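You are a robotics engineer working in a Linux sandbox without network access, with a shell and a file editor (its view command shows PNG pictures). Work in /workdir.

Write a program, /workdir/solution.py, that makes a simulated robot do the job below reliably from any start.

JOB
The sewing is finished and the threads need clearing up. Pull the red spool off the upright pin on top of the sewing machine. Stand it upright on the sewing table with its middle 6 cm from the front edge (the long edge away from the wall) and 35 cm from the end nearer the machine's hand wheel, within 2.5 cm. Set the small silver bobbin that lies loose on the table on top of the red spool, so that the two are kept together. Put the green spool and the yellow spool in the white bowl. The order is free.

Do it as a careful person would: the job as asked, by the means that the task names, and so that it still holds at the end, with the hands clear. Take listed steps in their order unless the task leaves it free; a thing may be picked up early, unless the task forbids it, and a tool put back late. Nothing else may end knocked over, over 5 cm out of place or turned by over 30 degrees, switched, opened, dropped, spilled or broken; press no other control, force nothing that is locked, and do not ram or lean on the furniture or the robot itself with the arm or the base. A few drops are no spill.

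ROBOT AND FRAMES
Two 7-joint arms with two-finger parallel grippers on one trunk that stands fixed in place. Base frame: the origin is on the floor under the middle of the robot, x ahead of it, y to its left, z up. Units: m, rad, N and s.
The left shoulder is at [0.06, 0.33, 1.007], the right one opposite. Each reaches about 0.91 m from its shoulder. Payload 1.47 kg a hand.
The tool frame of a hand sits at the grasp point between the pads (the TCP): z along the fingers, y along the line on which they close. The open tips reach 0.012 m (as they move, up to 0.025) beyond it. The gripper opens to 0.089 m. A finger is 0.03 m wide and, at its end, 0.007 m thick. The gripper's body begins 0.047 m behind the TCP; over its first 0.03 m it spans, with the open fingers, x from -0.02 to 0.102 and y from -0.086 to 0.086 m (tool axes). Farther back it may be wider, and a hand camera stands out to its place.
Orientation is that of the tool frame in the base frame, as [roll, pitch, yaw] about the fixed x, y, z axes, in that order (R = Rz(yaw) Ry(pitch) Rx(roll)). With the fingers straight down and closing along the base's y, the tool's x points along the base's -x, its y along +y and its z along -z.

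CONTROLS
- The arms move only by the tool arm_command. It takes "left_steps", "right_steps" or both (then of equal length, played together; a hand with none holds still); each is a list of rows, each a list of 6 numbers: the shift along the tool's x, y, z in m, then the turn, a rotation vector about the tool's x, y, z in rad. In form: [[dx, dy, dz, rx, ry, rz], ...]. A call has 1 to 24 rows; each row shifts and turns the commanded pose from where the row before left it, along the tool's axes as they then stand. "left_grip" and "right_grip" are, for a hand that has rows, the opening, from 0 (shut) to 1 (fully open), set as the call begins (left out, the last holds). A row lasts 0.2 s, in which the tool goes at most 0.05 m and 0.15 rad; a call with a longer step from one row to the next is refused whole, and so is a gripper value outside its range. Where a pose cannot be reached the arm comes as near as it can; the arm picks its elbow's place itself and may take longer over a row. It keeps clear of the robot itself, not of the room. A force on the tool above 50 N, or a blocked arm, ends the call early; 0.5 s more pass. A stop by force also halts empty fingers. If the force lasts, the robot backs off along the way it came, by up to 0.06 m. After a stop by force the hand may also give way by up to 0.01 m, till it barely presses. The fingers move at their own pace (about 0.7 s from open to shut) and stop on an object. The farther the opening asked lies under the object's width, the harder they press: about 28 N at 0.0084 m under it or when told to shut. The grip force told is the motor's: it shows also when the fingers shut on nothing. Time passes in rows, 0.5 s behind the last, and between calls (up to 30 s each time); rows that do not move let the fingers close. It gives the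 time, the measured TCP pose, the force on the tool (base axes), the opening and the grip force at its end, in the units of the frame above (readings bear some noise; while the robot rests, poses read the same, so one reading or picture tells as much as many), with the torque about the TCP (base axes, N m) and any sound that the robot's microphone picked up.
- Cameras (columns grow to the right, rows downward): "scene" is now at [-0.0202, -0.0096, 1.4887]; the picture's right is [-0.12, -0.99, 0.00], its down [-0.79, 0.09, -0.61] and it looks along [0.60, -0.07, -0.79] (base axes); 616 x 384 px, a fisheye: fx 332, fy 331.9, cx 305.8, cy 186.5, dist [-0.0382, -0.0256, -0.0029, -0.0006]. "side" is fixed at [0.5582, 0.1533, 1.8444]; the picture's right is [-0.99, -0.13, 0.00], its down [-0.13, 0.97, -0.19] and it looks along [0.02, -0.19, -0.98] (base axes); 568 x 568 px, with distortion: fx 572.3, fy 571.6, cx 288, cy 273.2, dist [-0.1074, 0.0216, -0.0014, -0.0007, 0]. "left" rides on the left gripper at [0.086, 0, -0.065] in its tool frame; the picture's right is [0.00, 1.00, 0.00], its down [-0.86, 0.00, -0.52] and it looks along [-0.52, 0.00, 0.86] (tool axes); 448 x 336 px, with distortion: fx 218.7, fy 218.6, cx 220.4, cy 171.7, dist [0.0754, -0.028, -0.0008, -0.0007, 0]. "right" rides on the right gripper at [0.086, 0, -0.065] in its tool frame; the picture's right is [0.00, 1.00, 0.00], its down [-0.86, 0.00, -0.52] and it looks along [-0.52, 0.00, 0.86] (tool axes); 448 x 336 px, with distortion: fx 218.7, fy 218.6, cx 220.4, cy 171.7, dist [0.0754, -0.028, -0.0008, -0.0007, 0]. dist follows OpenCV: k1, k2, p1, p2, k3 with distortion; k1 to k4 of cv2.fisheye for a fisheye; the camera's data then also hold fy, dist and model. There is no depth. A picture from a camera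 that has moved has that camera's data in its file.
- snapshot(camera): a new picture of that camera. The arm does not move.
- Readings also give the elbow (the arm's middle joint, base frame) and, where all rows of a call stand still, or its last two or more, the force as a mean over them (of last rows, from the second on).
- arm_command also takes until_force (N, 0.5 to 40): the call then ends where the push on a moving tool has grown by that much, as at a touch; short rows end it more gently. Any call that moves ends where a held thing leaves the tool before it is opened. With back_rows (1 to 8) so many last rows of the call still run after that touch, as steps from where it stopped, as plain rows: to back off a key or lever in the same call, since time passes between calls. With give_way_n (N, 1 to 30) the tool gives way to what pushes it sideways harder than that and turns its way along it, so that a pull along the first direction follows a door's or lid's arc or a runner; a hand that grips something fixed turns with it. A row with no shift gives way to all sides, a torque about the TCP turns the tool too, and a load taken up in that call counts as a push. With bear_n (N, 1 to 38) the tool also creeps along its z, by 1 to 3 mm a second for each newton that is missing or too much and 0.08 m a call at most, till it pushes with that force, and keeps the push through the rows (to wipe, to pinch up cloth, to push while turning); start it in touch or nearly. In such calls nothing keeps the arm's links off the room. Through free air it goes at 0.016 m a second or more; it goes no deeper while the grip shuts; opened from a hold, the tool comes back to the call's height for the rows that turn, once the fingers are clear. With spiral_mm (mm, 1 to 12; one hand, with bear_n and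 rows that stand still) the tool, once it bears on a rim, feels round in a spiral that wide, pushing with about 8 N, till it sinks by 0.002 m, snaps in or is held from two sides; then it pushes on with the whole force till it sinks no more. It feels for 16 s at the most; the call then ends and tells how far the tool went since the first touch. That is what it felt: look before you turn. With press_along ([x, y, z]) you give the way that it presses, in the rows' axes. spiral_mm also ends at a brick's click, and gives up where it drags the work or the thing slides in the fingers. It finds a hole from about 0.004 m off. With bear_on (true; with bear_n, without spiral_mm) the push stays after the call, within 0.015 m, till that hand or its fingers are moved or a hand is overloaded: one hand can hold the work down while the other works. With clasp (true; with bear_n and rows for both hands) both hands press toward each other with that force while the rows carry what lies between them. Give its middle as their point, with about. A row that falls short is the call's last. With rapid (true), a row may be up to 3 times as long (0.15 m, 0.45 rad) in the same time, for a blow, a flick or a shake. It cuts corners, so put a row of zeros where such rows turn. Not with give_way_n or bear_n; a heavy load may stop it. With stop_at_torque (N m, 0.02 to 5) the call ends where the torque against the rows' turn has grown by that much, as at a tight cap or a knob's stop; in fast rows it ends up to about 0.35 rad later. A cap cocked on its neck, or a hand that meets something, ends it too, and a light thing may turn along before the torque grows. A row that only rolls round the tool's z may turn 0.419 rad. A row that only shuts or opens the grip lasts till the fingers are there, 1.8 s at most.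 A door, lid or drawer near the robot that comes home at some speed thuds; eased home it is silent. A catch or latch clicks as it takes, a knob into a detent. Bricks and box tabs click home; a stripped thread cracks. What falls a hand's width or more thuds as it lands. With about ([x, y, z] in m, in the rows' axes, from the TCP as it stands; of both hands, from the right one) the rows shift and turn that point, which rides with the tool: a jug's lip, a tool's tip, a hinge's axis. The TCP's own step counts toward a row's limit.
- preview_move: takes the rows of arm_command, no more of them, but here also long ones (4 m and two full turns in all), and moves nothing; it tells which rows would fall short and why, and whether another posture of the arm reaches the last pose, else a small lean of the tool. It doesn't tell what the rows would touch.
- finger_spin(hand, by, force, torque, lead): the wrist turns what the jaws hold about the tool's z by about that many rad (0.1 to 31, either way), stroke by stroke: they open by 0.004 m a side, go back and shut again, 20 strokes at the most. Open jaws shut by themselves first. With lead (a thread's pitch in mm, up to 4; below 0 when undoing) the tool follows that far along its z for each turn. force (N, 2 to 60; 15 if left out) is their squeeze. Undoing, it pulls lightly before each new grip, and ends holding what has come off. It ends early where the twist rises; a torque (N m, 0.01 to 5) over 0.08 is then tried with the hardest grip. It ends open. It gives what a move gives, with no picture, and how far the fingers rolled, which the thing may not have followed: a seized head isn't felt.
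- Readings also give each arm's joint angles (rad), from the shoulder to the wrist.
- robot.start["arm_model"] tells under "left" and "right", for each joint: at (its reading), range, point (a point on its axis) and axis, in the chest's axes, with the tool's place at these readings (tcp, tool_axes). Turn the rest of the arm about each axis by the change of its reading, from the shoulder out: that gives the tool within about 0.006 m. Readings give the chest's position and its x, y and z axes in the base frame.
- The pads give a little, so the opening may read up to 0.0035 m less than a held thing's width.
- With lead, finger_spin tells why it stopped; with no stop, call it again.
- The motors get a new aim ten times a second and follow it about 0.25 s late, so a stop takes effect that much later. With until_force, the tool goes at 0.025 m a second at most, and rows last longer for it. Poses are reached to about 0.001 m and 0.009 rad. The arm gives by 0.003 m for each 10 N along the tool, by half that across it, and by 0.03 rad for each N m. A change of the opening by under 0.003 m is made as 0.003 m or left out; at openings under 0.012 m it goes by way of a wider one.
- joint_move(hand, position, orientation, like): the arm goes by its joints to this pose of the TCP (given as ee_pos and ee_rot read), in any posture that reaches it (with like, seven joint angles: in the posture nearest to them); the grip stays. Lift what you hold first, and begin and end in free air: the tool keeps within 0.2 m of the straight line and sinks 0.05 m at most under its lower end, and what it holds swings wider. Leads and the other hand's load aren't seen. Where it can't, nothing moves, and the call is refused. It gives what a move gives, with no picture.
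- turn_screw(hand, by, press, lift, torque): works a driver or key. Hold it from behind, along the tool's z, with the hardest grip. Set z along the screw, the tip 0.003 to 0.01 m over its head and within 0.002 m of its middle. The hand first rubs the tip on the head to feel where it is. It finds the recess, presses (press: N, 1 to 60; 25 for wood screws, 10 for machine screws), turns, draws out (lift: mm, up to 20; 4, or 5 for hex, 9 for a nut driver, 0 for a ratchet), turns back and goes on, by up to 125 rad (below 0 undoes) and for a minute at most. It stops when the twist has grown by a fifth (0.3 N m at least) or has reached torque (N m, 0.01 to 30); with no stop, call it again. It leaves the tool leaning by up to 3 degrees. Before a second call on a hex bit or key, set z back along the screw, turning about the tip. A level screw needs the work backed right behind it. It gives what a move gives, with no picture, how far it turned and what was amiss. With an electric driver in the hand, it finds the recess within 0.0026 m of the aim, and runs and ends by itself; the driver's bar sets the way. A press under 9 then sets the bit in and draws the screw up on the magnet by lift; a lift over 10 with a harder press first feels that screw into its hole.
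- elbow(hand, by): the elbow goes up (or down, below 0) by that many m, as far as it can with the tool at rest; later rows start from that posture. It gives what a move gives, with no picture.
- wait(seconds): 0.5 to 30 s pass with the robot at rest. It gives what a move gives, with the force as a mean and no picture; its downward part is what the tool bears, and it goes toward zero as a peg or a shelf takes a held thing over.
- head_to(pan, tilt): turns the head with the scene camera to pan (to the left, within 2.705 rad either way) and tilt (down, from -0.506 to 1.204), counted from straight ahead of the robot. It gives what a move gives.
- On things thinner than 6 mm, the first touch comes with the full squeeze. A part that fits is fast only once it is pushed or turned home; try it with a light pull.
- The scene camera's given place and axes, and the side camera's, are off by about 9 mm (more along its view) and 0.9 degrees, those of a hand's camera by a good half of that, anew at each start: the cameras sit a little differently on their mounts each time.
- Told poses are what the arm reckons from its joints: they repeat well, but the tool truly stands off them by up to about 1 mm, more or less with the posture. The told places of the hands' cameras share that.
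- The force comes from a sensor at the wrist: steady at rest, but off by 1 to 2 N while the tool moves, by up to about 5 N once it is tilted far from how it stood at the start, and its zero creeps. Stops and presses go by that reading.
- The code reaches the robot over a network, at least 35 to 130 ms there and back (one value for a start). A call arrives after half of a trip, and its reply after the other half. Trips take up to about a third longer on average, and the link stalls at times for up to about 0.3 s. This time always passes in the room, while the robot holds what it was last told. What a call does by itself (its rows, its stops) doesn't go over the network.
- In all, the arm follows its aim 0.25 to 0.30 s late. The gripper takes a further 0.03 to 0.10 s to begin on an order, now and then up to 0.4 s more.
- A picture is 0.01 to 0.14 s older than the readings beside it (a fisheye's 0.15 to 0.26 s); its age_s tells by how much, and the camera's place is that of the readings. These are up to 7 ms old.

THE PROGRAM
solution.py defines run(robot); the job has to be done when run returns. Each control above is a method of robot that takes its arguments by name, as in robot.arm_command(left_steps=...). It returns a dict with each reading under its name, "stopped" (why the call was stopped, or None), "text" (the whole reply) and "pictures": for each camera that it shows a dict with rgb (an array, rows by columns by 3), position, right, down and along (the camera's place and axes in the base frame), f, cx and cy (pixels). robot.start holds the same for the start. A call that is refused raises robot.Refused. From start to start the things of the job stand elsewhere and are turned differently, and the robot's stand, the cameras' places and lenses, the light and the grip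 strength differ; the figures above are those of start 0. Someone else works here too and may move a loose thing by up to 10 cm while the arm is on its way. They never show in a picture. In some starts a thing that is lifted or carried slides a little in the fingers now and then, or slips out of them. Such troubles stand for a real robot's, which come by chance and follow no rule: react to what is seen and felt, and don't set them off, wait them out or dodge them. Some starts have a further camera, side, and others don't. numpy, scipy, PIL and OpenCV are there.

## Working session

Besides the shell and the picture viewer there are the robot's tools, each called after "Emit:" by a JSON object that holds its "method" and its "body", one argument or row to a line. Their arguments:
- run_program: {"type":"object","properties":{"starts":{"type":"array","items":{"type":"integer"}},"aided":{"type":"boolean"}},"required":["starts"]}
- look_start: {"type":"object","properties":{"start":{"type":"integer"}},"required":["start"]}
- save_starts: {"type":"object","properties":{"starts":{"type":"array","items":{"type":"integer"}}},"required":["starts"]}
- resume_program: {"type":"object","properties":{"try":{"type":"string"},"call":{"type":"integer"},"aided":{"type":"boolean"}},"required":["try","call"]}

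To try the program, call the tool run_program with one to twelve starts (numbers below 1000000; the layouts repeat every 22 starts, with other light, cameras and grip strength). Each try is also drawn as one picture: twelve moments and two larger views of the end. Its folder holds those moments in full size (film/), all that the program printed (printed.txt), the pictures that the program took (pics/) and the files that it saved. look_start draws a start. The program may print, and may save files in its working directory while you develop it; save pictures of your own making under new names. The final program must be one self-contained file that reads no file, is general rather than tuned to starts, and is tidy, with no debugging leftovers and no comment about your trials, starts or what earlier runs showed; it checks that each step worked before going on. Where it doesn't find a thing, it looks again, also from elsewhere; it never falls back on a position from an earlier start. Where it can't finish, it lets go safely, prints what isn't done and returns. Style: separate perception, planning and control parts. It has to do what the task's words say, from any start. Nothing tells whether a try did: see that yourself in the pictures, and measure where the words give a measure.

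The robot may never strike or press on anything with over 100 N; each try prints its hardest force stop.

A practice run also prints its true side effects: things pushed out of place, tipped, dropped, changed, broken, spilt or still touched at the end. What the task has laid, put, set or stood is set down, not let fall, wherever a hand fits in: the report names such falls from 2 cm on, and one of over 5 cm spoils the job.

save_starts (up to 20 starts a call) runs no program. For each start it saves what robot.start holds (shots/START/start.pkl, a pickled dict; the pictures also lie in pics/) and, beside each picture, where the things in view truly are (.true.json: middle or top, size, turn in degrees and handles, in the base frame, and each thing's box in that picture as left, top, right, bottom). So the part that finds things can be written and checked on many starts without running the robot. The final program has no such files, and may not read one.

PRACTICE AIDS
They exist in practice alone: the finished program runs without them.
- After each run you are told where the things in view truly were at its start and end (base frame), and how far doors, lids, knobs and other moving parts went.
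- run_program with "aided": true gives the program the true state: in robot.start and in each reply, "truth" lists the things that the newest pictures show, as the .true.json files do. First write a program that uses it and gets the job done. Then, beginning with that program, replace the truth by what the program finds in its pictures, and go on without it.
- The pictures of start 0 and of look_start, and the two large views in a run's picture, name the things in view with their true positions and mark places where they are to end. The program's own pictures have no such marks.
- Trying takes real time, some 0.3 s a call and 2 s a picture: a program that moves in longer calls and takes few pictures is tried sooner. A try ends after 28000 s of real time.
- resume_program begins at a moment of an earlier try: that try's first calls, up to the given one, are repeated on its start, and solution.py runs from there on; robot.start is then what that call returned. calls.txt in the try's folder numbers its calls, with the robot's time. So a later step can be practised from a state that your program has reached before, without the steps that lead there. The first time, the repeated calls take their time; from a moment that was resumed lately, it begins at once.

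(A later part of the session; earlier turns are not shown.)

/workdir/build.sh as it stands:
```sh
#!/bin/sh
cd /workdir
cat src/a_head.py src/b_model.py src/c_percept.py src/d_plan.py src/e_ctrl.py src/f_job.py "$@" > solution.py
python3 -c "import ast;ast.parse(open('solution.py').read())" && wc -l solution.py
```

```bash
cd /workdir; cat src/d_plan.py src/e_ctrl.py
```

```text
# ======================================================================================
# Planning
# ======================================================================================

ARM_REACH = 0.649      # from the shoulder to the wrist
LEAST_ROOM = 0.004     # between the hand and anything that it is not meant to touch
GOOD_ROOM = 0.018
APPROACH_PLAY = 0.019  # how much wider than a thing the jaws are on the way to it
RELEASE_PLAY = 0.013


@dataclass
class Grasp:
    hand: str
    pose: np.ndarray
    hover: np.ndarray   # where the straight approach begins
    lifted: np.ndarray
    opening: float
    cost: float

    def moved(self, shift):
        return replace(self, **{name: shifted(getattr(self, name), shift) for name in ("pose", "hover", "lifted")})

    def resembles(self, hand, pose):
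        return hand == self.hand and np.abs((pose - self.pose) * (10, 10, 10, 1, 1)).sum() < 0.45


@dataclass
class Placement:
    pose: np.ndarray
    above: np.ndarray   # where the straight descent begins
    look: np.ndarray    # from where the camera sees the spot past the held thing
    depth: float
    cost: float


@dataclass
class Spot:
    """Where a thing may be set down."""
    foot: np.ndarray
    cost: float = 0.0
    lean: float = 0.0          # how far from upright the thing may be as it is let go
    rise: float = 0.025        # over the foot, where the descent begins
    depth: float = 0.012       # under the foot, where it is given up
    aside: tuple = (0.0, 0.0)  # shift of the foot: distance, and direction from the hand's azimuth


def between(start, end, step, turn):
    """Evenly spaced poses from start to end, both included."""
    change = end - start
    count = max(1, math.ceil(np.linalg.norm(change[:3]) / step), math.ceil(np.hypot(*change[3:]) / turn))
    return np.linspace(start, end, count + 1)


def viewpoint(aim, distance, azimuth, tilt):
    """The pose from which the hand's camera looks at a point from that distance; angles in degrees."""
    pose = np.array([*aim, math.radians(azimuth), math.radians(tilt)])
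    sight = np.array([-0.52, 0.0, 0.855])
    return shifted(pose, -tool_axes(pose) @ (CAMERA_IN_TOOL + distance * sight))


def grasp_pose(point, tip_height, azimuth, tilt, width):
    """The pose that has the pads around a point and their lowest corners at that height."""
    pose = np.array([point[0], point[1], tip_height, azimuth, tilt])
    side = 1.0 if tilt >= 0 else -1.0
    corner = tool_axes(pose) @ (-side * FINGER_HALF_WIDTH, 0.0, finger_tip(width))
    behind = side * 0.012 * (1 - abs(tilt) / (math.pi / 4))
    return shifted(pose, -corner - behind * heading(azimuth))


class Planner:
    """Chooses grasps, placements and routes that are in reach and clear of the obstacles."""

    def __init__(self, shoulders, loose):
        self.shoulders = shoulders
        self.solids = MACHINE + BOLTS + ROOM + list(loose)

    def room(self, poses, opening=None, held=None):
        """Least gap between the obstacles and the hand, or what it holds, at each pose."""
        hand = np.zeros((0, 4)) if opening is None else hand_spheres(opening)
        spheres = hand if held is None else np.vstack([hand, held_points(held)])
        flat = np.reshape(poses, (-1, 5))
        points = flat[:, None, :3] + spheres[:, :3] @ tool_axes(flat).transpose(0, 2, 1)
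        radii = spheres[:, 3]
        low, high = points.min((0, 1)) - 0.08, points.max((0, 1)) + 0.08
        # The height of the table is known well, so the finger tips may come closer to it.
        gaps = np.minimum(TABLE.distance(points), PLATE.distance(points)) - radii
        gaps *= np.r_[np.where(hand[:, 3] > 0, 1.0, 7.0), np.full(len(spheres) - len(hand), 1.4)]
        for solid in self.solids:
            if (solid.outline.min(0) < high).all() and (solid.outline.max(0) > low).all():
                gaps = np.minimum(gaps, solid.distance(points) - radii)
        return gaps.min(1).reshape(np.shape(poses)[:-1])

    def bearing(self, hand, point):
        offset = point[..., :2] - self.shoulders[hand][:2]
        return np.arctan2(offset[..., 1], offset[..., 0])

    def slack(self, hand, poses, wrist=1):
        """How far the arm is from being stretched out or folded up; wrist is -1 if it has flipped."""
        offset = poses[..., :3] - self.shoulders[hand]
        along = tool_axes(poses)[..., 2]
        out = offset / np.linalg.norm(offset, axis=-1, keepdims=True) + 1.2 * UP
        out -= along * (out * along).sum(-1, keepdims=True)
        out /= np.linalg.norm(out, axis=-1, keepdims=True) + 1e-9
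        span = np.linalg.norm(offset - WRIST_BACK * along - wrist * WRIST_OFFSET * out, axis=-1)
        return np.minimum(ARM_REACH - span, span - 0.19)

    def strain(self, hand, poses):
        """Cost of each pose for the arm; infinite where it is out of reach."""
        slack = self.slack(hand, poses)
        cost = (poses[..., 3] - self.bearing(hand, poses)) ** 2 + 20 * np.maximum(0.06 - slack, 0)
        cost += 1.2 * ramp(-self.slack(hand, poses, wrist=-1), -0.01, 0.02)
        return np.where(slack > 0.012, cost, math.inf)

    @staticmethod
    def tightness(room):
        return 120 * max(0.0, GOOD_ROOM - room) if room >= LEAST_ROOM else math.inf

    def grasp_poses(self, hand, thing):
        """Ways to put the jaws around a thing, as pose, opening and cost."""
        bearing, kind = self.bearing(hand, thing.centre), thing.kind
        if thing.upright:
            ways = [(turn, kind.width, 0.0) for turn in np.radians(np.arange(-90, 91, 10))]
            tilts = np.arange(8, 73, 8)
            holds = [(0.0, kind.tip_height, 0.0)]
            holds.append((0.0, PLATE_TOP + kind.tip_height, 1.0) if kind is BOBBIN else (0.0, 0.007, 1.5))
        else:
            along = math.atan2(thing.axis[1], thing.axis[0]) - bearing
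            ways = [(along + turn + skew, kind.width, abs(skew))
                    for turn in (0, math.pi) for skew in (0.0, -0.3, 0.3, -0.6, 0.6)]
            if kind is SPOOL:  # by its two ends
                ways += [(along + side * math.pi / 2, 2 * kind.half, 0.25) for side in (-1, 1)]
            tilts = np.arange(-32, 73, 8)
            holds = [(0.0, 0.003, 0.0), (0.5 * kind.half, 0.003, 0.4), (0.0, 0.009, 0.6)]
        for (turn, width, skew), tilt, (back, height, cost) in itertools.product(ways, np.radians(tilts), holds):
            if abs(wrap(turn)) < 2.4 and (back == 0 or width == kind.width):
                azimuth = bearing + wrap(turn)
                point = thing.at(-back * np.sign(thing.axis @ heading(azimuth)))
                cost += 1.5 * (tilt - kind.tilt) ** 2 + 3 * skew + HANDS.index(hand)
                yield (grasp_pose(point, thing.bottom + height, azimuth, tilt, width),
                       width + APPROACH_PLAY + 0.035 * skew, cost)

    def complete(self, hand, thing, pose, opening, cost):
        """The grasp at a pose with the best ways in and out, or None if there are none."""
        held, back = thing.gripped(pose), -tool_axes(pose)[:, 2]
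        ways_in = [back + 0.4 * UP, UP, back - 0.6 * back[2] * UP + 1e-3 * UP]
        hovers = np.array([shifted(pose, 0.06 * way / np.linalg.norm(way)) for way in ways_in])
        rooms_in = self.room(np.linspace(pose, hovers, 6), opening).min(0)
        if thing.bottom > PIN_SEAT / 2:
            lifts = np.array([shifted(pose, 0.045 * UP)])
            rooms_out = self.room(np.linspace(pose, lifts, 4), opening).min(0)
        else:
            ways_out = [0.018 * UP] + [0.012 * UP + 0.025 * heading(pose[3] + turn) for turn in (3.1, 2.3, -2.3)]
            lifts = np.array([shifted(pose, way) for way in ways_out])
            rooms_out = np.minimum(self.room(np.linspace(pose, lifts, 3), held.width).min(0),
                                   LEAST_ROOM + 2.5 * self.room(lifts, held=held))
        costs_in, costs_out = (
            [self.tightness(room) + 0.2 * min(index, 2) if self.slack(hand, end) > 0.012 else math.inf
             for index, (room, end) in enumerate(zip(rooms, ends))]
            for rooms, ends in ((rooms_in, hovers), (rooms_out, lifts)))
        cost += max(min(costs_in), min(costs_out))
        if cost == math.inf:
            return None
        return Grasp(hand, pose, hovers[np.argmin(costs_in)], lifts[np.argmin(costs_out)], opening, cost)

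    def placements(self, hand, held, spots):
        """All clear ways to set down a held thing."""
        found = []
        erect = math.atan2(held.axis[0], -held.axis[2])
        if held.kind is BOBBIN:  # it may lie on either face
            erect = BOBBIN.tilt + wrap(2 * (erect - BOBBIN.tilt)) / 2
        tilts = [erect, erect - 0.25, erect + 0.25]
        tilts += [tilt for tilt in (0.15, 0.45, 0.75, 1.05) if abs(tilt - erect) > 0.4]
        for tilt in (tilt for tilt in tilts if -0.6 < tilt < 1.62):
            lean = math.pi / 2 if abs(held.axis[1]) > 0.9 else abs(tilt - erect)
            for spot in (spot for spot in spots if lean <= spot.lean):
                for azimuth in self.bearing(hand, spot.foot) + np.radians(np.arange(-75, 76, 15)):
                    end = np.array([0.0, 0.0, 0.0, azimuth, tilt])
                    thing = held.from_tool(end)
                    foot = spot.foot + spot.aside[0] * heading(azimuth + spot.aside[1])
                    end[:3] = foot - (*thing.centre[:2], thing.bottom)
                    above = shifted(end, spot.rise * UP)
                    look = shifted(above, 0.008 * UP - 0.04 * heading(azimuth))
                    cost = spot.cost + 2 * math.sqrt(lean) + self.strain(hand, np.array([end, above])).max()
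                    if cost < math.inf:
                        found.append(Placement(end, above, look, spot.depth, cost))
        if not found:
            return []
        ends, aboves, looks = (np.array([getattr(place, name) for place in found])
                               for name in ("pose", "above", "look"))
        way_in = np.stack([shifted(ends, 0.01 * UP), (shifted(ends, 0.01 * UP) + aboves) / 2, aboves, looks])
        way_out = np.stack([shifted(ends, height * UP) for height in (0.0, 0.02, 0.05)] + [aboves, looks])
        rooms = np.minimum(self.room(way_out, held.width + RELEASE_PLAY).min(0),
                           2.5 * self.room(way_in, held=held).min(0))
        found = [replace(place, cost=place.cost + self.tightness(room)) for place, room in zip(found, rooms)]
        return [place for place in found if place.cost < math.inf]

    def transfers(self, thing, spots, placer, earlier):
        """Grasps with a placement that suits each, the best first; those like earlier ones come late."""
        queue, order, known = [], itertools.count(), {}
        for hand in HANDS:
            for pose, opening, cost in self.grasp_poses(hand, thing):
                cost += self.strain(hand, pose) + 2 * sum(grasp.resembles(hand, pose) for grasp in earlier)
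                if cost < math.inf and self.room(pose, opening) >= LEAST_ROOM:
                    heapq.heappush(queue, (cost, next(order), (hand, thing, pose, opening, cost), None))
        # Each candidate is worked out further, and queued anew, only when it is the best so far.
        while queue:
            _, _, grasp, place = heapq.heappop(queue)
            if place is not None:
                yield grasp, place
            elif not isinstance(grasp, Grasp):
                grasp = self.complete(*grasp)
                if grasp is not None:
                    heapq.heappush(queue, (grasp.cost, next(order), grasp, None))
            else:
                held = thing.gripped(grasp.pose)
                hold = (grasp.hand, *np.round(held.centre / 0.006), *np.round(held.axis, 2))
                if hold not in known:
                    known[hold] = placer.placements(grasp.hand, held, spots)
                costs = [place.cost + 0.2 * (place.pose[3] - grasp.pose[3]) ** 2 for place in known[hold]]
                if costs:
                    heapq.heappush(queue, (grasp.cost + min(costs), next(order), grasp, known[hold][np.argmin(costs)]))

    def route(self, hand, start, goal, opening, held=None):
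        """Poses of a clear way to the goal. A load stays low and over the table where it can."""
        nodes = [start, goal] + [
            shifted(end, up * UP - back * heading(end[3])) for end in (start, goal)
            for up, back in itertools.product((0.0, 0.03, 0.07, 0.14), (0.0, 0.05, 0.11)) if up or back]
        low = min(start[2], goal[2])
        for point in itertools.product((-0.32, -0.2, -0.16, -0.12), np.arange(-0.35, 0.36, 0.07),
                                       (low, low + 0.05, low + 0.11, 0.32)):
            done, left = (np.linalg.norm(end[:3] - point) for end in (start, goal))
            nodes.append(np.r_[point, start[3:] + (goal[3:] - start[3:]) * done / (done + left + 1e-9)])
        nodes = np.array(nodes)
        rooms = self.room(nodes, opening, held)
        usable = (rooms > GOOD_ROOM) & (self.slack(hand, nodes) > 0.02)
        usable[:2] = True
        nodes, rooms = nodes[usable], rooms[usable]
        lengths = np.linalg.norm((nodes[:, None] - nodes) * (1, 1, 1, 0.1, 0.1), axis=-1)
        risks = np.ones(len(nodes))
        if held is not None:
            beyond = np.maximum(TABLE_X[0] + 0.015 - nodes[:, 0], 0)
            risks += 25 * np.maximum(nodes[:, 2] - low, 0) + 200 * beyond
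        costs = lengths * (risks[:, None] + risks) / 2 + 0.03
        checked = set()
        for _ in range(400):
            total, before = dijkstra(costs, indices=0, return_predecessors=True)
            if not np.isfinite(total[1]):
                break
            chain = [1]
            while chain[0] != 0:
                chain.insert(0, before[chain[0]])
            for a, b in zip(chain, chain[1:]):
                if (a, b) not in checked:
                    if not self.is_clear(hand, nodes[[a, b]], rooms[[a, b]], opening, held):
                        costs[a, b] = costs[b, a] = 0  # no edge
                        break
                    checked.add((a, b))
            else:
                return list(nodes[chain[1:]])
        return None

    def is_clear(self, hand, ends, rooms, opening, held):
        """Whether a straight move keeps good room, or at least what its tight ends have."""
        poses = between(*ends, 0.01, 0.06)
        gone = np.linalg.norm(poses[:, None, :3] - ends[:, :3], axis=-1)
        needed = np.minimum((rooms - 0.002 + 0.1 * gone).min(1), 0.014)
        return (self.slack(hand, poses[1:]) > 0.005).all() and (self.room(poses, opening, held) >= needed).all()


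def bowl_spots(bowl):
    """Spots in the bowl; the far side first, so that the near side stays free."""
    return [Spot(bowl.centre + (Bowl.FLOOR + height) * UP, cost + 0.15 * abs(direction), lean=math.pi,
                 rise=Bowl.HEIGHT - Bowl.FLOOR - height + 0.02, depth=height + 0.012, aside=(distance, direction))
            for distance, height, cost in ((0.018, 0.0, 0.0), (0.029, 0.008, 2.0), (0.015, 0.026, 5.0))
            for direction in np.radians(np.arange(-135, 181, 45))]


def red_spots():
    """The red spool's spot, and a few close by in case it is tight there."""
    return [Spot(RED_SPOT + (x, y, 0.0), 70 * math.hypot(x, y), lean=0.26)
            for x, y in ((0, 0), (0, -0.011), (0, 0.011), (0.011, 0), (-0.011, 0))]


def spool_top(spool):
    return [Spot(spool.at(SPOOL.half), rise=0.016, depth=0.006)]


def spare_spots(thing, others):
    """Open places on the table near a thing, away from the red spool's spot."""
    feet = [np.array([x, y, 0.0]) for x in (-0.175, -0.135) for y in np.arange(-0.29, 0.2, 0.04)]
    feet = [foot for foot in feet if np.linalg.norm(foot - RED_SPOT) > 0.08
            and all(solid.distance(foot + 0.03 * UP) > 0.05 for solid in others)]
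    gaps = [np.linalg.norm((foot - thing.centre)[:2]) for foot in feet]
    # A bobbin that was taken by its rim is let go aslant, and topples onto its face.
    ways = ((0.0, 0.0, 0.8), (0.008, 2.0, 0.8)) if thing.kind is BOBBIN else ((0.0, 0.0, 0.26), (0.0, 4.0, math.pi))
    return [Spot(feet[index] + height * UP, cost + 3 * gaps[index], lean)
            for index in np.argsort(gaps)[:6] for height, cost, lean in ways]


# ======================================================================================
# Control
# ======================================================================================

FULL_OPENING = 0.0887
MOST_ROWS = 24
TOUCH = 3.0  # N


@dataclass(frozen=True)
class Posture:
    """A pose of the right hand in the base frame, which the left hand mirrors, and joints to suit."""
    pose: tuple
    joints: tuple

    def tool(self, hand):
        pose = np.multiply(self.pose, 1 if hand == "right" else (1, -1, 1, -1, 1))
        return pose[:3], tool_axes(pose)


# Both leave the head's view of the table free. A tucked arm is also out of the other arm's way.
READY = Posture((0.66, -0.42, 1.02, -0.14, 0.26), (-0.17, 0.24, 0.03, 1.67, 0.0, 0.97, 0.0))
TUCKED = Posture((0.44, -0.41, 1.10, 0.0, 0.52), (-0.2, -0.7, 0.0, 2.45, 0.15, 0.95, -0.25))


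class Body:
    """The robot's arms and cameras, addressed in the table frame."""

    def __init__(self, robot, calibration):
        self.robot, self.calibration, self.readings = robot, calibration, robot.start

    def call(self, name, **arguments):
        try:
            reply = getattr(self.robot, name)(**arguments)
        except self.robot.Refused as refusal:
            raise Trouble(f"{name} was refused: {refusal}") from refusal
        if "left_ee_pos" in reply:
            self.readings = reply
        return reply

    def to_table(self, point):
        origin, axes = self.calibration.frame()
        return (np.array(point) - origin) @ axes

    def shoulders(self):
        chest = np.array(self.readings["chest position"])
        return {hand: self.to_table(chest + self.robot.start["arm_model"][hand]["point"][0])
                for hand in HANDS}

    def tool(self, hand):
        """Position and axes of the tool in the base frame."""
        return (np.array(self.readings[f"{hand}_ee_pos"]),
                Rotation.from_euler("xyz", self.readings[f"{hand}_ee_rot"]).as_matrix())

    def as_pose(self, hand, position, axes):
        position, axes = self.to_table(position), self.calibration.frame()[1].T @ axes
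        out = position - self.shoulders()[hand]
        bearing = math.atan2(out[1], out[0])
        azimuth = bearing + wrap(math.atan2(axes[0, 1], -axes[1, 1]) - bearing)
        return np.r_[position, azimuth, math.atan2(axes[:, 2] @ heading(azimuth), -axes[2, 2])]

    def pose(self, hand):
        return self.as_pose(hand, *self.tool(hand))

    def opening(self, hand):
        return self.readings[f"{hand}_gripper_width"]

    def rows(self, hand, poses):
        """Steps in the tool's own axes that lead from where it is through the poses."""
        origin, frame = self.calibration.frame()
        position, axes = self.tool(hand)
        rows = []
        for pose in poses:
            new_position, new_axes = origin + frame @ pose[:3], frame @ tool_axes(pose)
            turn = Rotation.from_matrix(axes.T @ new_axes).as_rotvec()
            rows.append([float(value) for value in (*((new_position - position) @ axes), *turn)])
            position, axes = new_position, new_axes
        return rows

    def can_follow(self, hand, poses):
        reply = self.call("preview_move", **{f"{hand}_steps": self.rows(hand, poses)})
        return "fall short" not in reply["text"]

    def reaches(self, hand, path):
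        """Whether the arm can follow a path from its present posture, judged in coarse steps."""
        corners = [self.pose(hand), *path]
        for coarseness in (1, 2, 4, 8):
            poses = [pose for ends in zip(corners, corners[1:])
                     for pose in between(*ends, 0.05 * coarseness, 0.2 * coarseness)[1:]]
            if len(poses) <= MOST_ROWS:
                break
        return self.can_follow(hand, poses[:MOST_ROWS])

    def move(self, hand, target, step=0.035, touch=None):
        """Go straight to a pose. With touch (N), stop at a contact and tell whether there was one."""
        options = {} if touch is None else {"until_force": touch}
        start = self.pose(hand)
        poses = between(start, target, step, min(0.11, 5 * step))[1:]
        for first in range(0, len(poses), MOST_ROWS):
            part = poses[first:first + MOST_ROWS]
            if np.abs(target - start).max() > 0.035 and not self.can_follow(hand, part):
                raise Trouble(f"the {hand} arm cannot reach that far")
            stopped = self.call("arm_command", **{f"{hand}_steps": self.rows(hand, part)}, **options)["stopped"]
            if stopped and "left the tool" in stopped:
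                raise Trouble(f"the load slipped out of the {hand} hand")
            if stopped and touch is None:
                raise Trouble(f"the {hand} hand {stopped}")
            if stopped:
                return True
        error = self.pose(hand) - target
        if np.linalg.norm(error[:3]) > 0.006 or np.abs(error[3:]).max() > 0.05:
            raise Trouble(f"the {hand} hand fell short of its pose")
        return False

    def settle(self, hand, target):
        """Go to a pose close by, to within a millimetre."""
        for _ in range(2):
            if np.abs((self.pose(hand) - target) * (1, 1, 1, 0.05, 0.05)).max() > 0.001:
                self.move(hand, target, step=0.01)

    def feel_down(self, hand, pose, depth):
        """Lower the hand through a pose until it touches; gives the height over the pose, or None."""
        height = math.inf
        for _ in range(4):
            near = shifted(pose, 0.022 * UP)
            early = self.pose(hand)[2] > near[2] + 0.005 and self.move(hand, near, step=0.004, touch=TOUCH)
            if not early and not self.move(hand, shifted(pose, -depth * UP), step=0.0015, touch=TOUCH):
                return None
            # A stop that comes early may be the sensor's noise, so it has to come twice.
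            before, height = height, self.pose(hand)[2] - pose[2]
            if height < 0.003 or before - height < 0.002:
                break
        return height

    def set_opening(self, hand, opening):
        grip = min(opening / FULL_OPENING, 1.0)
        self.call("arm_command", **{f"{hand}_steps": [[0.0] * 6], f"{hand}_grip": grip})

    def grips(self, hand, width):
        """Shut the jaws; tells whether they stopped at the width that was expected."""
        self.set_opening(hand, 0.0)
        return -0.0035 < self.opening(hand) - width < 0.006

    def has_load(self, hand):
        return self.opening(hand) > 0.008

    def is_in(self, hand, posture):
        return (np.abs(np.subtract(self.readings[f"{hand}_joint angles"], posture.joints)).max() < 0.45
                and np.linalg.norm(self.tool(hand)[0] - posture.tool(hand)[0]) < 0.02)

    def is_wound(self, hand):
        """Whether the arm would swing wide on its way to a posture."""
        joints = self.readings[f"{hand}_joint angles"]
        return abs(joints[0]) > 1.8 or abs(joints[4]) > 1.5

    def take(self, hand, posture):
        if not self.is_in(hand, posture):
            position, axes = posture.tool(hand)
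            reply = self.call("joint_move", hand=hand, position=position.tolist(), like=list(posture.joints),
                              orientation=Rotation.from_matrix(axes).as_euler("xyz").tolist())
            if reply["stopped"]:
                raise Trouble(f"the {hand} arm was stopped: {reply['stopped']}")

    def view(self, camera):
        picture = self.call("snapshot", camera=camera)["pictures"][camera]
        fingers = []
        if camera in HANDS:
            position, axes = self.tool(camera)
            fingers = [position + outline @ axes.T for outline in finger_outlines(self.opening(camera))]
        return View(camera, picture, self.calibration, fingers)
```

```bash
cd /workdir; cat src/f_job.py; cat dev/wrap.py
```

```text
# ======================================================================================
# The job
# ======================================================================================

NAMES = ("bowl", *SPOOLS, "bobbin")
GOALS = {"green": "the green spool in the bowl", "yellow": "the yellow spool in the bowl",
         "red": "the red spool upright on its spot", "bobbin": "the bobbin on the red spool"}
HEAD_POSES = ((0.0, 0.85), (0.0, 0.6), (0.5, 0.85), (-0.5, 0.85))  # pan and tilt

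# Views for a hand's camera, as aim, distance, azimuth and tilt. The survey shows the edges of the
# table and the plate from several sides; the search looks into the corners as well.
SURVEY = {
    "right": [((-0.10, -0.22, 0), 0.36, 0, 35), ((-0.15, -0.2, 0), 0.25, -50, 30),
              ((-0.12, -0.12, 0), 0.27, 70, 40), ((-0.10, 0.0, 0), 0.30, 20, 60)],
    "left": [((-0.13, 0.15, 0), 0.36, 0, 40), ((-0.15, 0.2, 0), 0.27, 45, 35),
             ((-0.13, 0.0, 0), 0.27, -70, 40), ((-0.10, 0.05, 0), 0.30, -20, 60)],
}
SEARCH = {
    "right": [((-0.12, -0.24, 0), 0.28, 0, 35), ((-0.14, -0.04, 0), 0.28, 20, 40),
              ((-0.02, -0.2, 0), 0.25, 40, 65), ((0.09, -0.26, 0), 0.28, 10, 60),
              ((-0.05, 0.0, 0), 0.25, 20, 75), ((0.0, 0.0, PIN_SEAT), 0.2, 25, 60),
              ((0.13, -0.1, 0), 0.3, 55, 70)],
    "left": [((-0.14, 0.14, 0), 0.28, -15, 40), ((-0.05, 0.1, 0), 0.25, -15, 75),
             ((-0.12, 0.38, 0), 0.3, 0, 40), ((0.1, 0.4, 0), 0.3, 0, 60)],
}

SPOT_TOLERANCE = 0.016   # of the red spool
STACK_TOLERANCE = 0.007  # of the bobbin on it
MOST_ROUNDS = 45
MOST_ATTEMPTS = 10       # on one thing


def label(name):
    return f"{name} spool" if name in SPOOLS else name


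class Job:
    def __init__(self, robot):
        self.calibration, self.scene = Calibration(), Scene()
        self.body = Body(robot, self.calibration)
        self.hand = None   # the one that is out of its tucked posture
        self.held = None   # what it holds, in its tool frame
        self.surveyed, self.lost = set(), set()
        self.attempts = {name: [] for name in GOALS}  # the grasps tried on each thing

    # Moving about

    def pose(self):
        return self.body.pose(self.hand)

    def planner(self, *but):
        return Planner(self.body.shoulders(), self.scene.solids(*but))

    def route(self, goal):
        return self.planner().route(self.hand, self.pose(), goal, self.body.opening(self.hand), self.held)

    def follow(self, path):
        for pose in path:
            self.body.move(self.hand, pose, 0.035 if self.held is None else 0.02)

    def go(self, goal):
        path = self.route(goal)
        if path is None or not self.body.reaches(self.hand, path):
            raise Trouble(f"the {self.hand} hand has no clear way")
        self.follow(path)

    def withdraw(self):
        """Back the hand off from where it is, the way that leaves the most room."""
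        pose, planner = self.pose(), self.planner()
        back = -heading(pose[3])
        ends = [shifted(pose, 0.05 * way) for way in (UP, UP + 0.5 * back, 0.5 * UP + back, 0.1 * UP + back)]
        rooms = [planner.room(between(pose, end, 0.01, 1.0)[1:], self.body.opening(self.hand)) for end in ends]
        self.body.move(self.hand, ends[int(np.argmax([min(room.min(), 0.01) for room in rooms]))], 0.01, touch=10)

    def come_back(self):
        """Go to a posture or, if the joints forbid that, to free air from where they can be unwound."""
        hand, body, pose = self.hand, self.body, self.pose()
        ready, tucked = (body.as_pose(hand, *posture.tool(hand)) for posture in (READY, TUCKED))
        goals = [] if body.is_wound(hand) else [(ready, READY)]
        for y in (tucked[1], (tucked[1] + pose[1]) / 2, pose[1]):
            goals += [(np.r_[tucked[0], y, tucked[2], pose[3:] + share * (tucked - pose)[3:]], TUCKED)
                      for share in (1.0, 0.5, 0.0)]
        for goal, posture in goals:
            path = self.route(goal)
            if path is not None and body.reaches(hand, path):
                self.follow(path)
                body.take(hand, posture)
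                return
        self.withdraw()
        raise Trouble(f"the {hand} hand has no clear way back")

    def park(self, posture=READY):
        hand, body = self.hand, self.body
        if hand is None:
            return
        if not (body.is_in(hand, READY) or body.is_in(hand, TUCKED)):
            self.come_back()
        body.take(hand, posture)
        self.hand = None if posture is TUCKED else hand

    def use(self, hand):
        """Make that hand the working one."""
        if hand != self.hand:
            self.park(TUCKED)
            self.hand = hand
            self.body.take(hand, READY)
        if hand not in self.surveyed:
            self.survey()

    def visit(self, view):
        """Take the working hand to a viewpoint, if it is well clear and in reach."""
        pose, planner = viewpoint(*view), self.planner()
        if planner.slack(self.hand, pose) < 0.015 or planner.room(pose, self.body.opening(self.hand)) < 0.03:
            return False
        path = self.route(pose)
        if path is None or not self.body.reaches(self.hand, path):
            return False
        self.follow(path)
        return True

    # Looking

    def look(self):
        """Look with the working hand; gives the view and the names of the things that it shows."""
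        view = self.body.view(self.hand)
        return view, self.scene.update(view, self.held and self.held.from_tool(self.pose()))

    def overview(self):
        self.park()
        return self.scene.update(self.body.view("scene"))

    def find_table(self):
        for pan, tilt in HEAD_POSES:
            self.body.call("head_to", pan=pan, tilt=tilt)
            view = self.body.view("scene")
            if self.calibration.locate_table(view):
                self.scene.update(view)
                self.calibration.add(view, MACHINE + self.scene.solids(margin=0.01))
                self.scene.things.clear()
                self.scene.update(view)
                return
        raise Trouble("the sewing table is not to be seen")

    def survey(self):
        """Learn how the working hand's camera sits, and see what lies on the table."""
        views = []
        for view in SURVEY[self.hand]:
            if self.visit(view):
                views.append(self.body.view(self.hand))
                self.calibration.add(views[-1], MACHINE + self.scene.solids(margin=0.01))
        if len(views) < 2:
            raise Trouble(f"the {self.hand} hand cannot look over the table")
        self.surveyed.add(self.hand)
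        for view in views:
            self.scene.update(view)
        self.park()

    def search_views(self, hand, names):
        """Views of where those things last were, then of the whole table."""
        aims = [self.scene.things[name].centre for name in sorted(names) if name in self.scene.things]
        return [(aim, 0.24, math.degrees(self.planner().bearing(hand, aim)), tilt)
                for tilt in (60, 40) for aim in aims] + SEARCH[hand]

    def search(self, names):
        """Look about until those things are seen, or else count them as lost; gives all that was seen."""
        seen = set()
        for hand in HANDS:
            for view in self.search_views(hand, names - seen):
                if names <= seen:
                    return seen
                self.use(hand)
                if self.visit(view):
                    seen |= self.look()[1]
        for name in names - seen:
            self.scene.forget(name)
            self.lost.add(name)
        return seen

    def inspect(self):
        """See everything afresh, from close by and with the arms out of the way."""
        seen = self.search({"bobbin"} | {name for name in SPOOLS if not self.is_placed(name)})
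        seen |= self.overview()
        self.search(set(NAMES) - seen - self.lost)

    # Handling

    def check_on(self, name, tolerance):
        """Look at a thing; gives how it has shifted, or None if that is more than the tolerance."""
        before = self.scene.things[name]
        view, seen = self.look()
        in_bowl = self.scene.bowl is not None and self.scene.bowl.holds(before.centre)
        hiding = MACHINE + self.scene.solids(name, "bowl" if in_bowl else name)
        hiding += [] if self.held is None else [self.held.from_tool(self.pose()).solid(0.006)]
        if name not in seen and view.sees(before.solid(), hiding) > 0.85:
            self.scene.forget(name)
        after = self.scene.things.get(name)
        if after is None or displacement(after, before) > tolerance:
            return None
        return after.centre - before.centre

    def pick(self, name, grasp):
        """Take a thing up. Gives False, with the hand clear, if things have moved meanwhile."""
        hand, body = self.hand, self.body
        body.set_opening(hand, grasp.opening)
        self.go(grasp.hover)
        shift = self.check_on(name, 0.008)
        if shift is None:
            return False
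        grasp = grasp.moved(shift)
        if self.planner(name).room(np.linspace(grasp.hover, grasp.pose, 6), grasp.opening).min() < LEAST_ROOM - 0.001:
            return False
        body.settle(hand, grasp.hover)
        blocked = all(body.move(hand, grasp.pose, 0.005, touch=TOUCH + 1) for _ in range(2))
        if blocked and np.linalg.norm((self.pose() - grasp.pose)[:3]) > 0.003:
            body.move(hand, grasp.hover, 0.01)
            raise Trouble(f"the fingers met something on their way to the {label(name)}")
        shift = self.check_on(name, 0.007)
        if shift is None:
            body.move(hand, grasp.hover, 0.01)
            return False
        if np.linalg.norm(shift) > 0.0025:
            grasp = grasp.moved(shift)
            body.move(hand, grasp.pose, 0.003, touch=TOUCH + 1)
        held = self.scene.things[name].gripped(self.pose())
        if not body.grips(hand, held.width):
            body.set_opening(hand, grasp.opening)
            body.move(hand, grasp.hover, 0.01)
            raise Trouble(f"the jaws did not close on the {label(name)}")
        self.held = held
        self.scene.forget(name)
        body.move(hand, grasp.lifted, 0.01)
        return True

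    def choose_placement(self, spots, tried):
        """The best placement from where the hand is; one at hand is worth more than a far one."""
        pose = self.pose()

        def cost(place):
            change = place.look - pose
            near_tried = sum(np.linalg.norm((place.pose - other.pose)[:3]) < 0.015 for other in tried)
            at_hand = np.linalg.norm(change * (1, 1, 1, 0.1, 0.1)) < 0.015
            return place.cost + 0.2 * change[3] ** 2 + 3 * near_tried - at_hand

        places = self.placer(self.held.name).placements(self.hand, self.held, spots)
        for place in sorted(places, key=cost)[:12]:
            if self.body.reaches(self.hand, [place.look, place.above, place.pose]):
                return place
        raise Trouble(f"there is no clear place in reach for the {label(self.held.name)}")

    def placer(self, name):
        """A planner for setting a thing down; the red spool is no obstacle to the bobbin on it."""
        stacking = name == "bobbin" and self.is_placed("red")
        return self.planner(name, *(["red"] if stacking else []))

    def place(self, spots, support=None):
        """Set the held thing down on one of the spots, which follow a support if that moves."""
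        hand, body, name, tried = self.hand, self.body, self.held.name, []
        looked_from = None
        for _ in range(9):
            place = self.choose_placement(spots(), tried)
            if looked_from is None or np.linalg.norm((place.look - looked_from) * (1, 1, 1, 0.1, 0.1)) > 0.015:
                self.go(place.look)
                view, _ = self.look()
                if support == "red":
                    pose = self.pose()
                    self.held = held_bobbin(view, self.held.from_tool(pose), pose[3]).in_tool(pose)
                looked_from = self.pose()
                continue
            looked_from = None
            body.settle(hand, place.above)
            if support is not None and self.check_on(support, 0.006) is None:
                continue
            height = body.feel_down(hand, place.pose, place.depth)
            if not body.has_load(hand):
                raise Trouble(f"the {label(name)} slipped out of the fingers")
            if height is not None and height < self.held.kind.slide:
                self.release()
                return
            tried.append(place)
            body.move(hand, place.above, 0.01)
        raise Trouble(f"the {label(name)} could not be set down")

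    def release(self):
        thing = self.held.from_tool(self.pose())
        self.body.set_opening(self.hand, self.held.width + RELEASE_PLAY)
        self.held = None
        self.body.move(self.hand, shifted(self.pose(), 0.05 * UP), 0.01)
        self.scene.expect(thing)
        self.check_on(thing.name, math.inf)

    def set_aside(self):
        """Set the held thing down on an open place or, failing that, on whatever is under it."""
        thing = self.held.from_tool(self.pose())
        try:
            self.place(lambda: spare_spots(thing, self.scene.solids()))
        except Trouble:
            if self.held is None or not self.body.has_load(self.hand):
                raise
            pose = self.pose()
            self.body.feel_down(self.hand, shifted(pose, -self.held.from_tool(pose).bottom * UP), 0.01)
            self.release()

    def recover(self):
        """Empty the hand, bring it back and look again."""
        for _ in range(4):
            try:
                if self.held is not None and self.body.has_load(self.hand):
                    self.set_aside()
                elif self.held is not None:
                    self.body.set_opening(self.hand, self.held.width + RELEASE_PLAY)
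                    self.held = None
                    self.withdraw()
                    self.look()
                self.overview()
                return
            except Trouble as trouble:
                print(f"While recovering: {trouble}.")

    # The sequence

    def is_placed(self, name):
        thing, bowl, red = (self.scene.things.get(key) for key in (name, "bowl", "red"))
        if thing is None:
            return False
        if name == "red":
            return stands_on_table(red) and np.linalg.norm((red.centre - RED_SPOT)[:2]) < SPOT_TOLERANCE
        if name == "bobbin":
            return (stands_on_table(red) and thing.bottom > SPOOL.half
                    and np.linalg.norm((thing.centre - red.centre)[:2]) < STACK_TOLERANCE)
        return bowl is not None and bowl.holds(thing.centre)

    def spots_in_bowl(self):
        return [] if self.scene.bowl is None else bowl_spots(self.scene.bowl)

    def spots_on_red(self):
        return spool_top(self.scene.things["red"]) if self.is_placed("red") else []

    def steps(self):
        """What can be done now, as (thing, its spots, what they rest on), in the order of preference."""
        things = self.scene.things
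        bobbin = things.get("bobbin")

        def aside(name):
            thing = things[name]
            return name, lambda: spare_spots(thing, self.scene.solids(name)), None

        loose = [name for name in ("green", "yellow") if name in things and not self.is_placed(name)]
        steps = [(name, self.spots_in_bowl, "bowl") for name in sorted(loose, key=lambda n: things[n].centre[0])]
        in_the_way = bobbin is not None and not self.is_placed("red") and (
            bobbin.bottom > SPOOL.half or np.linalg.norm((bobbin.centre - RED_SPOT)[:2]) < 0.045)
        if in_the_way:
            steps.append(aside("bobbin"))
        if "red" in things and not self.is_placed("red"):
            if not in_the_way or len(self.attempts["bobbin"]) >= MOST_ATTEMPTS:
                steps += [("red", red_spots, None), aside("red")][:1 if things["red"].upright else 2]
        elif bobbin is not None and self.is_placed("red") and not self.is_placed("bobbin"):
            steps += [("bobbin", self.spots_on_red, "red"), aside("bobbin")][:1 if bobbin.upright else 2]
        return [step for step in steps if len(self.attempts[step[0]]) < MOST_ATTEMPTS]

    def choose_grasp(self, name, spots):
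        """The best grasp from which the arm can go on to set the thing down, or None."""
        thing = self.scene.things[name]
        options = self.planner(name).transfers(thing, spots, self.placer(name), self.attempts[name][:-1])
        for grasp, place in itertools.islice(options, 25):
            self.use(grasp.hand)
            if self.body.reaches(grasp.hand, [grasp.hover, grasp.pose, grasp.lifted, place.look, place.pose]):
                return grasp
        return None

    def do_a_step(self):
        """Move one thing on; gives False if there is nothing that can be done."""
        for name, spots, support in self.steps():
            thing = self.scene.things[name]
            grasp = self.choose_grasp(name, spots())
            if displacement(thing, self.scene.things.get(name, thing)) > 0.008 or name not in self.scene.things:
                return True
            if grasp is None:
                continue
            self.attempts[name].append(grasp)
            if self.pick(name, grasp.moved(self.scene.things[name].centre - thing.centre)):
                self.place(spots, support)
                self.overview()
            return True
        return False

    def prepare(self):
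        for hand in reversed(HANDS):
            self.body.take(hand, TUCKED)
        self.find_table()

    def work(self):
        inspected = False
        for _ in range(MOST_ROUNDS):
            try:
                if not self.surveyed:
                    self.use(HANDS[0])
                self.lost -= set(self.scene.things)
                self.search(set(NAMES) - set(self.scene.things) - self.lost)
                if self.do_a_step():
                    inspected = False
                elif inspected:
                    return
                else:
                    self.inspect()
                    inspected = True
            except Trouble as trouble:
                print(f"Starting over: {trouble}.")
                self.recover()


def run(robot):
    job = Job(robot)
    try:
        job.prepare()
        job.work()
        job.park(TUCKED)
    except Trouble as trouble:
        print(f"Stopping: {trouble}.")
        job.recover()
    left = [goal for name, goal in GOALS.items() if not job.is_placed(name)]
    print("Not done: " + "; ".join(left) + "." if left else "Done.")


# ---- development wrapper ----
import time, pickle
_run = run
class Rec:
    def __init__(s, r):
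        s.r = r; s.start = r.start; s.Refused = r.Refused; s.job = None; s.truth=None
        s.log = [('start', '', {}, dict(r.start, pictures={}))]; s.out = open('trace.txt', 'w'); s.t=0; s.fmax=0
    def say(s, *a):
        print('%6.1f' % s.t, *a, file=s.out, flush=True)
    def __getattr__(s, n):
        def f(**k):
            import sys
            fr = sys._getframe(); tags = []
            while fr:
                if isinstance(fr.f_locals.get('self'), Job) and fr.f_code.co_name != 'w': tags.append(fr.f_code.co_name)
                fr = fr.f_back
            tag = '/'.join(t for t in tags[::-1] if t not in ('work', 'do_a_step'))
            o = HOOK(s, n, k, tag) or getattr(s.r, n)(**k)
            j = s.job
            st = dict(held=j.held and (j.held.name, j.held.centre, j.held.axis), table=j.calibration.table.copy(), mounts=j.calibration.mounts.copy(),
                      things={m: (t.centre.copy(), t.axis.copy()) for m, t in j.scene.things.items()})
            s.log.append((n, tag, k, dict(o, state=st, pictures=o.get('pictures', {}) if n == 'snapshot' else {})))
            s.t = o.get('time', s.t)
            if n == 'snapshot': s.truth = o.get('truth'); s.tag = tag
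            if n == 'preview_move' and 'short' in o['text']: s.say('   preview', tag, o['text'][:150])
            if o.get('stopped') and ('as was asked' not in o['stopped'] or 'pick' in tag): s.say('   STOP', tag, o['stopped'][:120])
            if n == 'arm_command':
                for h in HANDS:
                    F = np.linalg.norm(o[h + '_contact_force'])
                    if F > 7: s.say('   force', tag, o[h + '_contact_force'])
            return o
        return f
def HOOK(s, n, k, tag): return None
def run(robot):
    np.set_printoptions(precision=3, suppress=True, linewidth=200)
    rec = Rec(robot)
    def after(cls, name, fn):
        old = getattr(cls, name)
        def w(self, *a, **k):
            t = time.process_time()
            r = old(self, *a, **k); fn(self, r, time.process_time() - t, *a, **k); return r
        setattr(cls, name, w)
    after(Job, '__init__', lambda self, r, t, *a: setattr(rec, 'job', self))
    last = {}
    def upd(self, seen, t, view, held=None):
        line = []
        for n in NAMES:
            th = self.things.get(n)
            if th is None:
                if n in last: line.append(n + ':FORGOT'); del last[n]
                continue
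            txt = ''
            if n not in last or displacement(th, last[n]) > 0.004: txt += '%s%s' % (th.centre, '' if th.axis[2] > .9 else th.axis)
            last[n] = th
            if rec.truth and n in seen and 'survey' not in rec.tag:
                kind = {'bowl': 'batter bowl', 'bobbin': 'bobbin'}.get(n, 'thread spool')
                c = [rec.job.body.to_table(x['centre']) - th.centre for x in rec.truth if x['name'] == kind]
                if c:
                    e = min(c, key=lambda v: np.linalg.norm(v[:2])); txt += '(%d,%d)' % (round(e[0] * 1e3), round(e[1] * 1e3))
            if n in seen or txt: line.append(n[:3] + txt)
        rec.say(view.camera, rec.tag, ' '.join(line), 'cpu %.1f' % t)
    after(Scene, 'update', upd)
    after(Job, 'choose_grasp', lambda self, g, t, n, *a: rec.say('GRASP', n, g and (g.hand, g.pose[:3], np.degrees(g.pose[3:]).round(), round(g.cost, 2)), 'cpu %.1f' % t))
    after(Job, 'choose_placement', lambda self, p, t, *a: rec.say('PLACE', p.pose[:3], np.degrees(p.pose[3:]).round(), round(p.cost, 2), 'held', self.held.centre, 'cpu %.1f' % t))
    after(Body, 'feel_down', lambda self, r, t, *a: rec.say('DOWN', r and round(r, 4)))
    after(Body, 'grips', lambda self, r, t, h, k: r or rec.say('NOGRIP', self.opening(h)))
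    after(Job, 'recover', lambda self, r, t: rec.say('RECOVERED'))
    after(Job, 'route', lambda self, r, t, g: (r is None or len(r) > 1 or t > 1) and rec.say('  route', r and [q[:3] for q in r], 'cpu %.1f' % t))
    try:
        _run(rec)
    finally:
        rec.say('END table', rec.job.calibration.table)
        pickle.dump(rec.log, open('log.pkl', 'wb'))
```

```bash
cd /workdir; ./build.sh; cat dev/cover.py; cd dev; (timeout 500 python3 cover.py green 40 > /tmp/cg.txt 2>&1 &) ; timeout 500 python3 cover.py red 40 > /tmp/cr.txt 2>&1; sleep 5; tail -n 15 /tmp/cg.txt /tmp/cr.txt
```

```text
1827 solution.py
from rl import *
import time
from collections import Counter
mode=sys.argv[1]; N=int(sys.argv[2]); rng=np.random.default_rng(int(sys.argv[3]) if len(sys.argv)>3 else 0)
res=[]
def first(thing,spots,sh,others,placer_others=None):
    P=Planner(sh,others); Q=Planner(sh,others if placer_others is None else placer_others)
    for g,p in itertools.islice(P.transfers(thing,spots,Q,[]),3):
        held=thing.gripped(g.pose)
        if P.route(g.hand,g.lifted,p.look,held.width,held) is not None: return g,p
while len(res)<N:
    tx,ty=rng.choice([0.765,0.815]),rng.choice([0.01,0.06,0.11])
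    sh={h:np.array([0.06-tx,s*0.33-ty,0.247]) for h,s in(('right',-1),('left',1))}
    bowl=Bowl((rng.uniform(-0.18,-0.14),rng.uniform(0.08,0.28)))
    if mode=='red':
        xy=np.array([rng.uniform(-0.22,0.1),rng.uniform(-0.15,0.15)]); th=Thing('red',np.r_[xy,ground_height(xy)+0.0143],heading(rng.uniform(0,6.28)))
    else:
        xy=np.array([rng.uniform(-0.225,0.12),rng.uniform(-0.355,0.12)]); k=BOBBIN if mode=='bobbin' else SPOOL
        th=Thing(mode,np.r_[xy,ground_height(xy)+k.half])
        if within(xy,PLATE_X,PLATE_Y,k.radius): continue
    pts=held_points(th)[:,:3]
    if min(s.distance(pts).min() for s in MACHINE+BOLTS+[bowl])<0.001 or PLATE.distance(pts).min()<-0.001 or np.linalg.norm(xy-bowl.centre[:2])<0.05: continue
    t=time.time(); others=[bowl]; out='fail'
    if mode=='red':
        for k in range(3):
            if first(th,red_spots(),sh,others): out='ok%d'%k; break
            r=first(th,spare_spots(th,others),sh,others)
            if not r: out='fail%d'%k; break
            th=th.gripped(r[0].pose).from_tool(r[1].pose)
            if not th.upright: th=Thing('red',np.r_[th.centre[:2],0.0143],heading(math.atan2(th.axis[1],th.axis[0])))
            else: th=Thing('red',np.r_[th.centre[:2],0.0235])
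    elif mode=='bobbin':
        red=Thing('red',RED_SPOT+0.0235*UP)
        if np.linalg.norm(xy-RED_SPOT[:2])<0.045: out='ok1' if first(th,spare_spots(th,others),sh,others) else 'fail'
        elif first(th,spool_top(red),sh,others+[red.solid()],others): out='ok0'
        elif first(th,spare_spots(th,others),sh,others): out='ok1'
    else:
        if first(th,bowl_spots(bowl),sh,others): out='ok0'
        elif first(th,spare_spots(th,others),sh,others): out='ok1'
    res.append((out,xy,time.time()-t))
print(mode,Counter(r[0] for r in res),'time',np.mean([r[2] for r in res]).round(1),max(r[2] for r in res))
im=np.full((600,640,3),255,np.uint8); px=lambda p:(int((0.25-p[1])*1000),int((0.25-p[0])*1000))
for xs,ys in((TABLE_X,TABLE_Y),(PLATE_X,PLATE_Y)): cv2.rectangle(im,px((xs[0],ys[0])),px((xs[1],ys[1])),(0,0,0))
cv2.circle(im,px((0,-0.06)),33,(0,0,0)); cv2.rectangle(im,px((-0.076,-0.137)),px((0.076,-0.115)),(90,90,90))
for o,xy,_ in res: cv2.circle(im,px(xy),5,(220,0,0) if 'fail' in o else (0,160,0) if o=='ok0' else (0,0,230),-1)
Image.fromarray(im[100:520]).save(f'/workdir/dev/cov_{mode}.png')
==> /tmp/cg.txt <==

==> /tmp/cr.txt <==
red Counter({'fail0': 19, 'ok0': 16, 'ok1': 5}) time 1.6 6.553969383239746
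```

```bash
cd /workdir/dev; sleep 45; cat /tmp/cg.txt; timeout 500 python3 cover.py bobbin 40
```

```text
bobbin Counter({'ok0': 27, 'fail': 9, 'ok1': 4}) time 0.9 5.960544109344482
```

View /workdir/dev/cov_red.png

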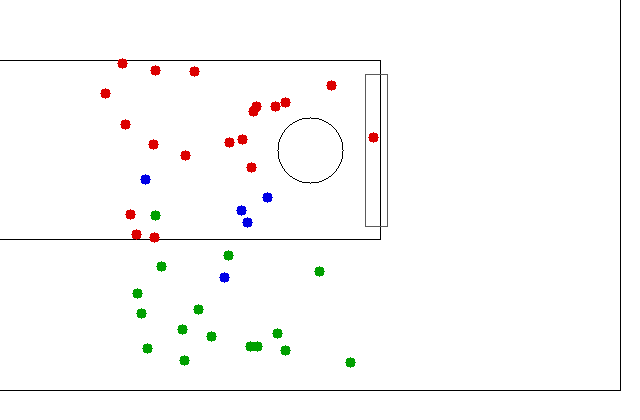

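```bash
cd /workdir/dev; sleep 20; cat /tmp/cg.txt; ps aux | grep cover | head
```

```text
agent     4800  0.0  0.0   7696  3196 ?        S    03:56   0:00 timeout 500 python3 cover.py green 40
agent     4851  0.0  0.0   4320  2644 ?        S    03:59   0:00 grep cover
```

View /workdir/dev/cov_bobbin.png

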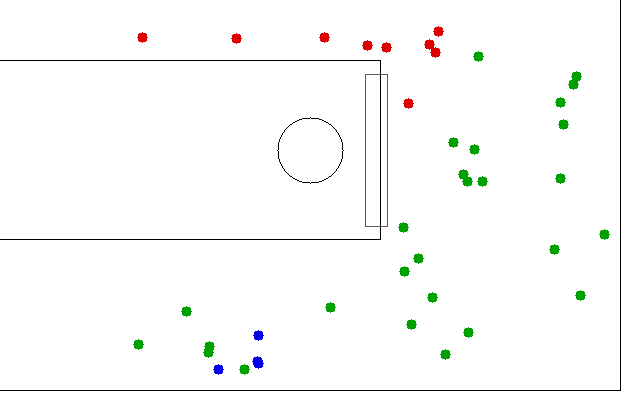

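```bash
cd /workdir/dev; for i in $(seq 1 60); do [ -s /tmp/cg.txt ] && break; sleep 5; done; cat /tmp/cg.txt; cat lay.py | head -30; cat plantest.py
```

```text
green Counter({'ok0': 34, 'fail': 6}) time 7.8 18.5711612701416
import json,glob,numpy as np,pickle
np.set_printoptions(precision=3,suppress=True,linewidth=200)
for s in range(40):
    T={}
    for f in glob.glob(f'../shots/{s}/pics/*.true.json'):
        for t in json.load(open(f))['things']: T[(t['name'],tuple(t['centre']))]=t
    tb=[k[1] for k in T if k[0]=='sewing table'][0]; o=np.array([tb[0],tb[1]-0.11,0.76])
    st=pickle.load(open(f'../shots/{s}/start.pkl','rb'))
    print(s,o[:2],' '.join(f"{k[0][:3]}{(np.array(k[1])-o)[:2]}" for k in sorted(T) if k[0]!='sewing table' and k[1][2]<0.9),[k[0] for k in T if k[0] not in('sewing table','bobbin','thread spool','batter bowl')])
print(st['arm_model']['right']['point'],st['arm_model']['left']['point'],st['arm_model']['right']['range'])
import sys,time,json,glob
exec(''.join(open(f'/workdir/src/{n}.py').read() for n in('a_head','b_model','d_plan')))
np.set_printoptions(precision=3,suppress=True,linewidth=200)
for s in map(int,sys.argv[1:]):
    T={}
    for f in glob.glob(f'../shots/{s}/pics/*.true.json'):
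        for t in json.load(open(f))['things']: T[(t['name'],tuple(t['centre']))]=t
    tb=[k[1] for k in T if k[0]=='sewing table'][0]; o=np.array([tb[0],tb[1]-0.11,0.76])
    sp=sorted([np.array(k[1])-o for k in T if k[0]=='thread spool'],key=lambda c:(c[2]>0.1,c[0]))
    th={n:Thing(n,c) for n,c in zip(SPOOLS,sp)}; th['bobbin']=Thing('bobbin',np.array([k[1] for k in T if k[0]=='bobbin'][0])-o)
    bowl=Bowl(np.array([k[1] for k in T if k[0]=='batter bowl'][0])-o)
    S={'right':np.array([0.06,-0.33,1.007])-o,'left':np.array([0.06,0.33,1.007])-o}; out=f'{s}:'; t0=time.time()
    for n in('green','yellow','red','bobbin'):
        P=Planner(S,[bowl]+[t.solid() for k,t in th.items() if k!=n]); t=th[n]
        spots=bowl_spots(bowl) if n in('green','yellow') else red_spots() if n=='red' else [Spot(th['red'].at(SPOOL.half))]
        G=sorted(P.grasps('right',t)+P.grasps('left',t),key=lambda g:g.cost); best=[]; seen=set()
        for g in G:
            key=(g.hand,round(g.pose[4],2))
            if key in seen or (best and g.cost>min(x[0] for x in best)): continue
            seen.add(key); pl=(Planner(S,[bowl]) if n=='bobbin' else P).placements(g.hand,t.in_tool(g.pose),spots,g.pose)
            if pl: best.append((g.cost+pl[0].cost,g,pl[0]))
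        if not best: out+=f' | {n} FAIL {len(G)} {t.centre}'; continue
        c,g,pl=min(best,key=lambda x:x[0]); held=t.in_tool(g.pose); r=P.route(g.hand,g.lifted,pl.look,t.kind.width,held)
        out+=f" | {g.hand[0]} {g.cost:.1f}+{pl.cost:.1f} az{math.degrees(g.pose[3]-P.bearing(g.hand,g.pose)):.0f} t{math.degrees(g.pose[4]):.0f} rm{P.room(g.pose,t.kind.width+APPROACH_PLAY)*1e3:.0f} n{r and len(r)} T{math.degrees(pl.pose[4]):.0f}"
        th[n]=held.from_tool(pl.pose)
    print(out,f'{time.time()-t0:.0f}s')
```

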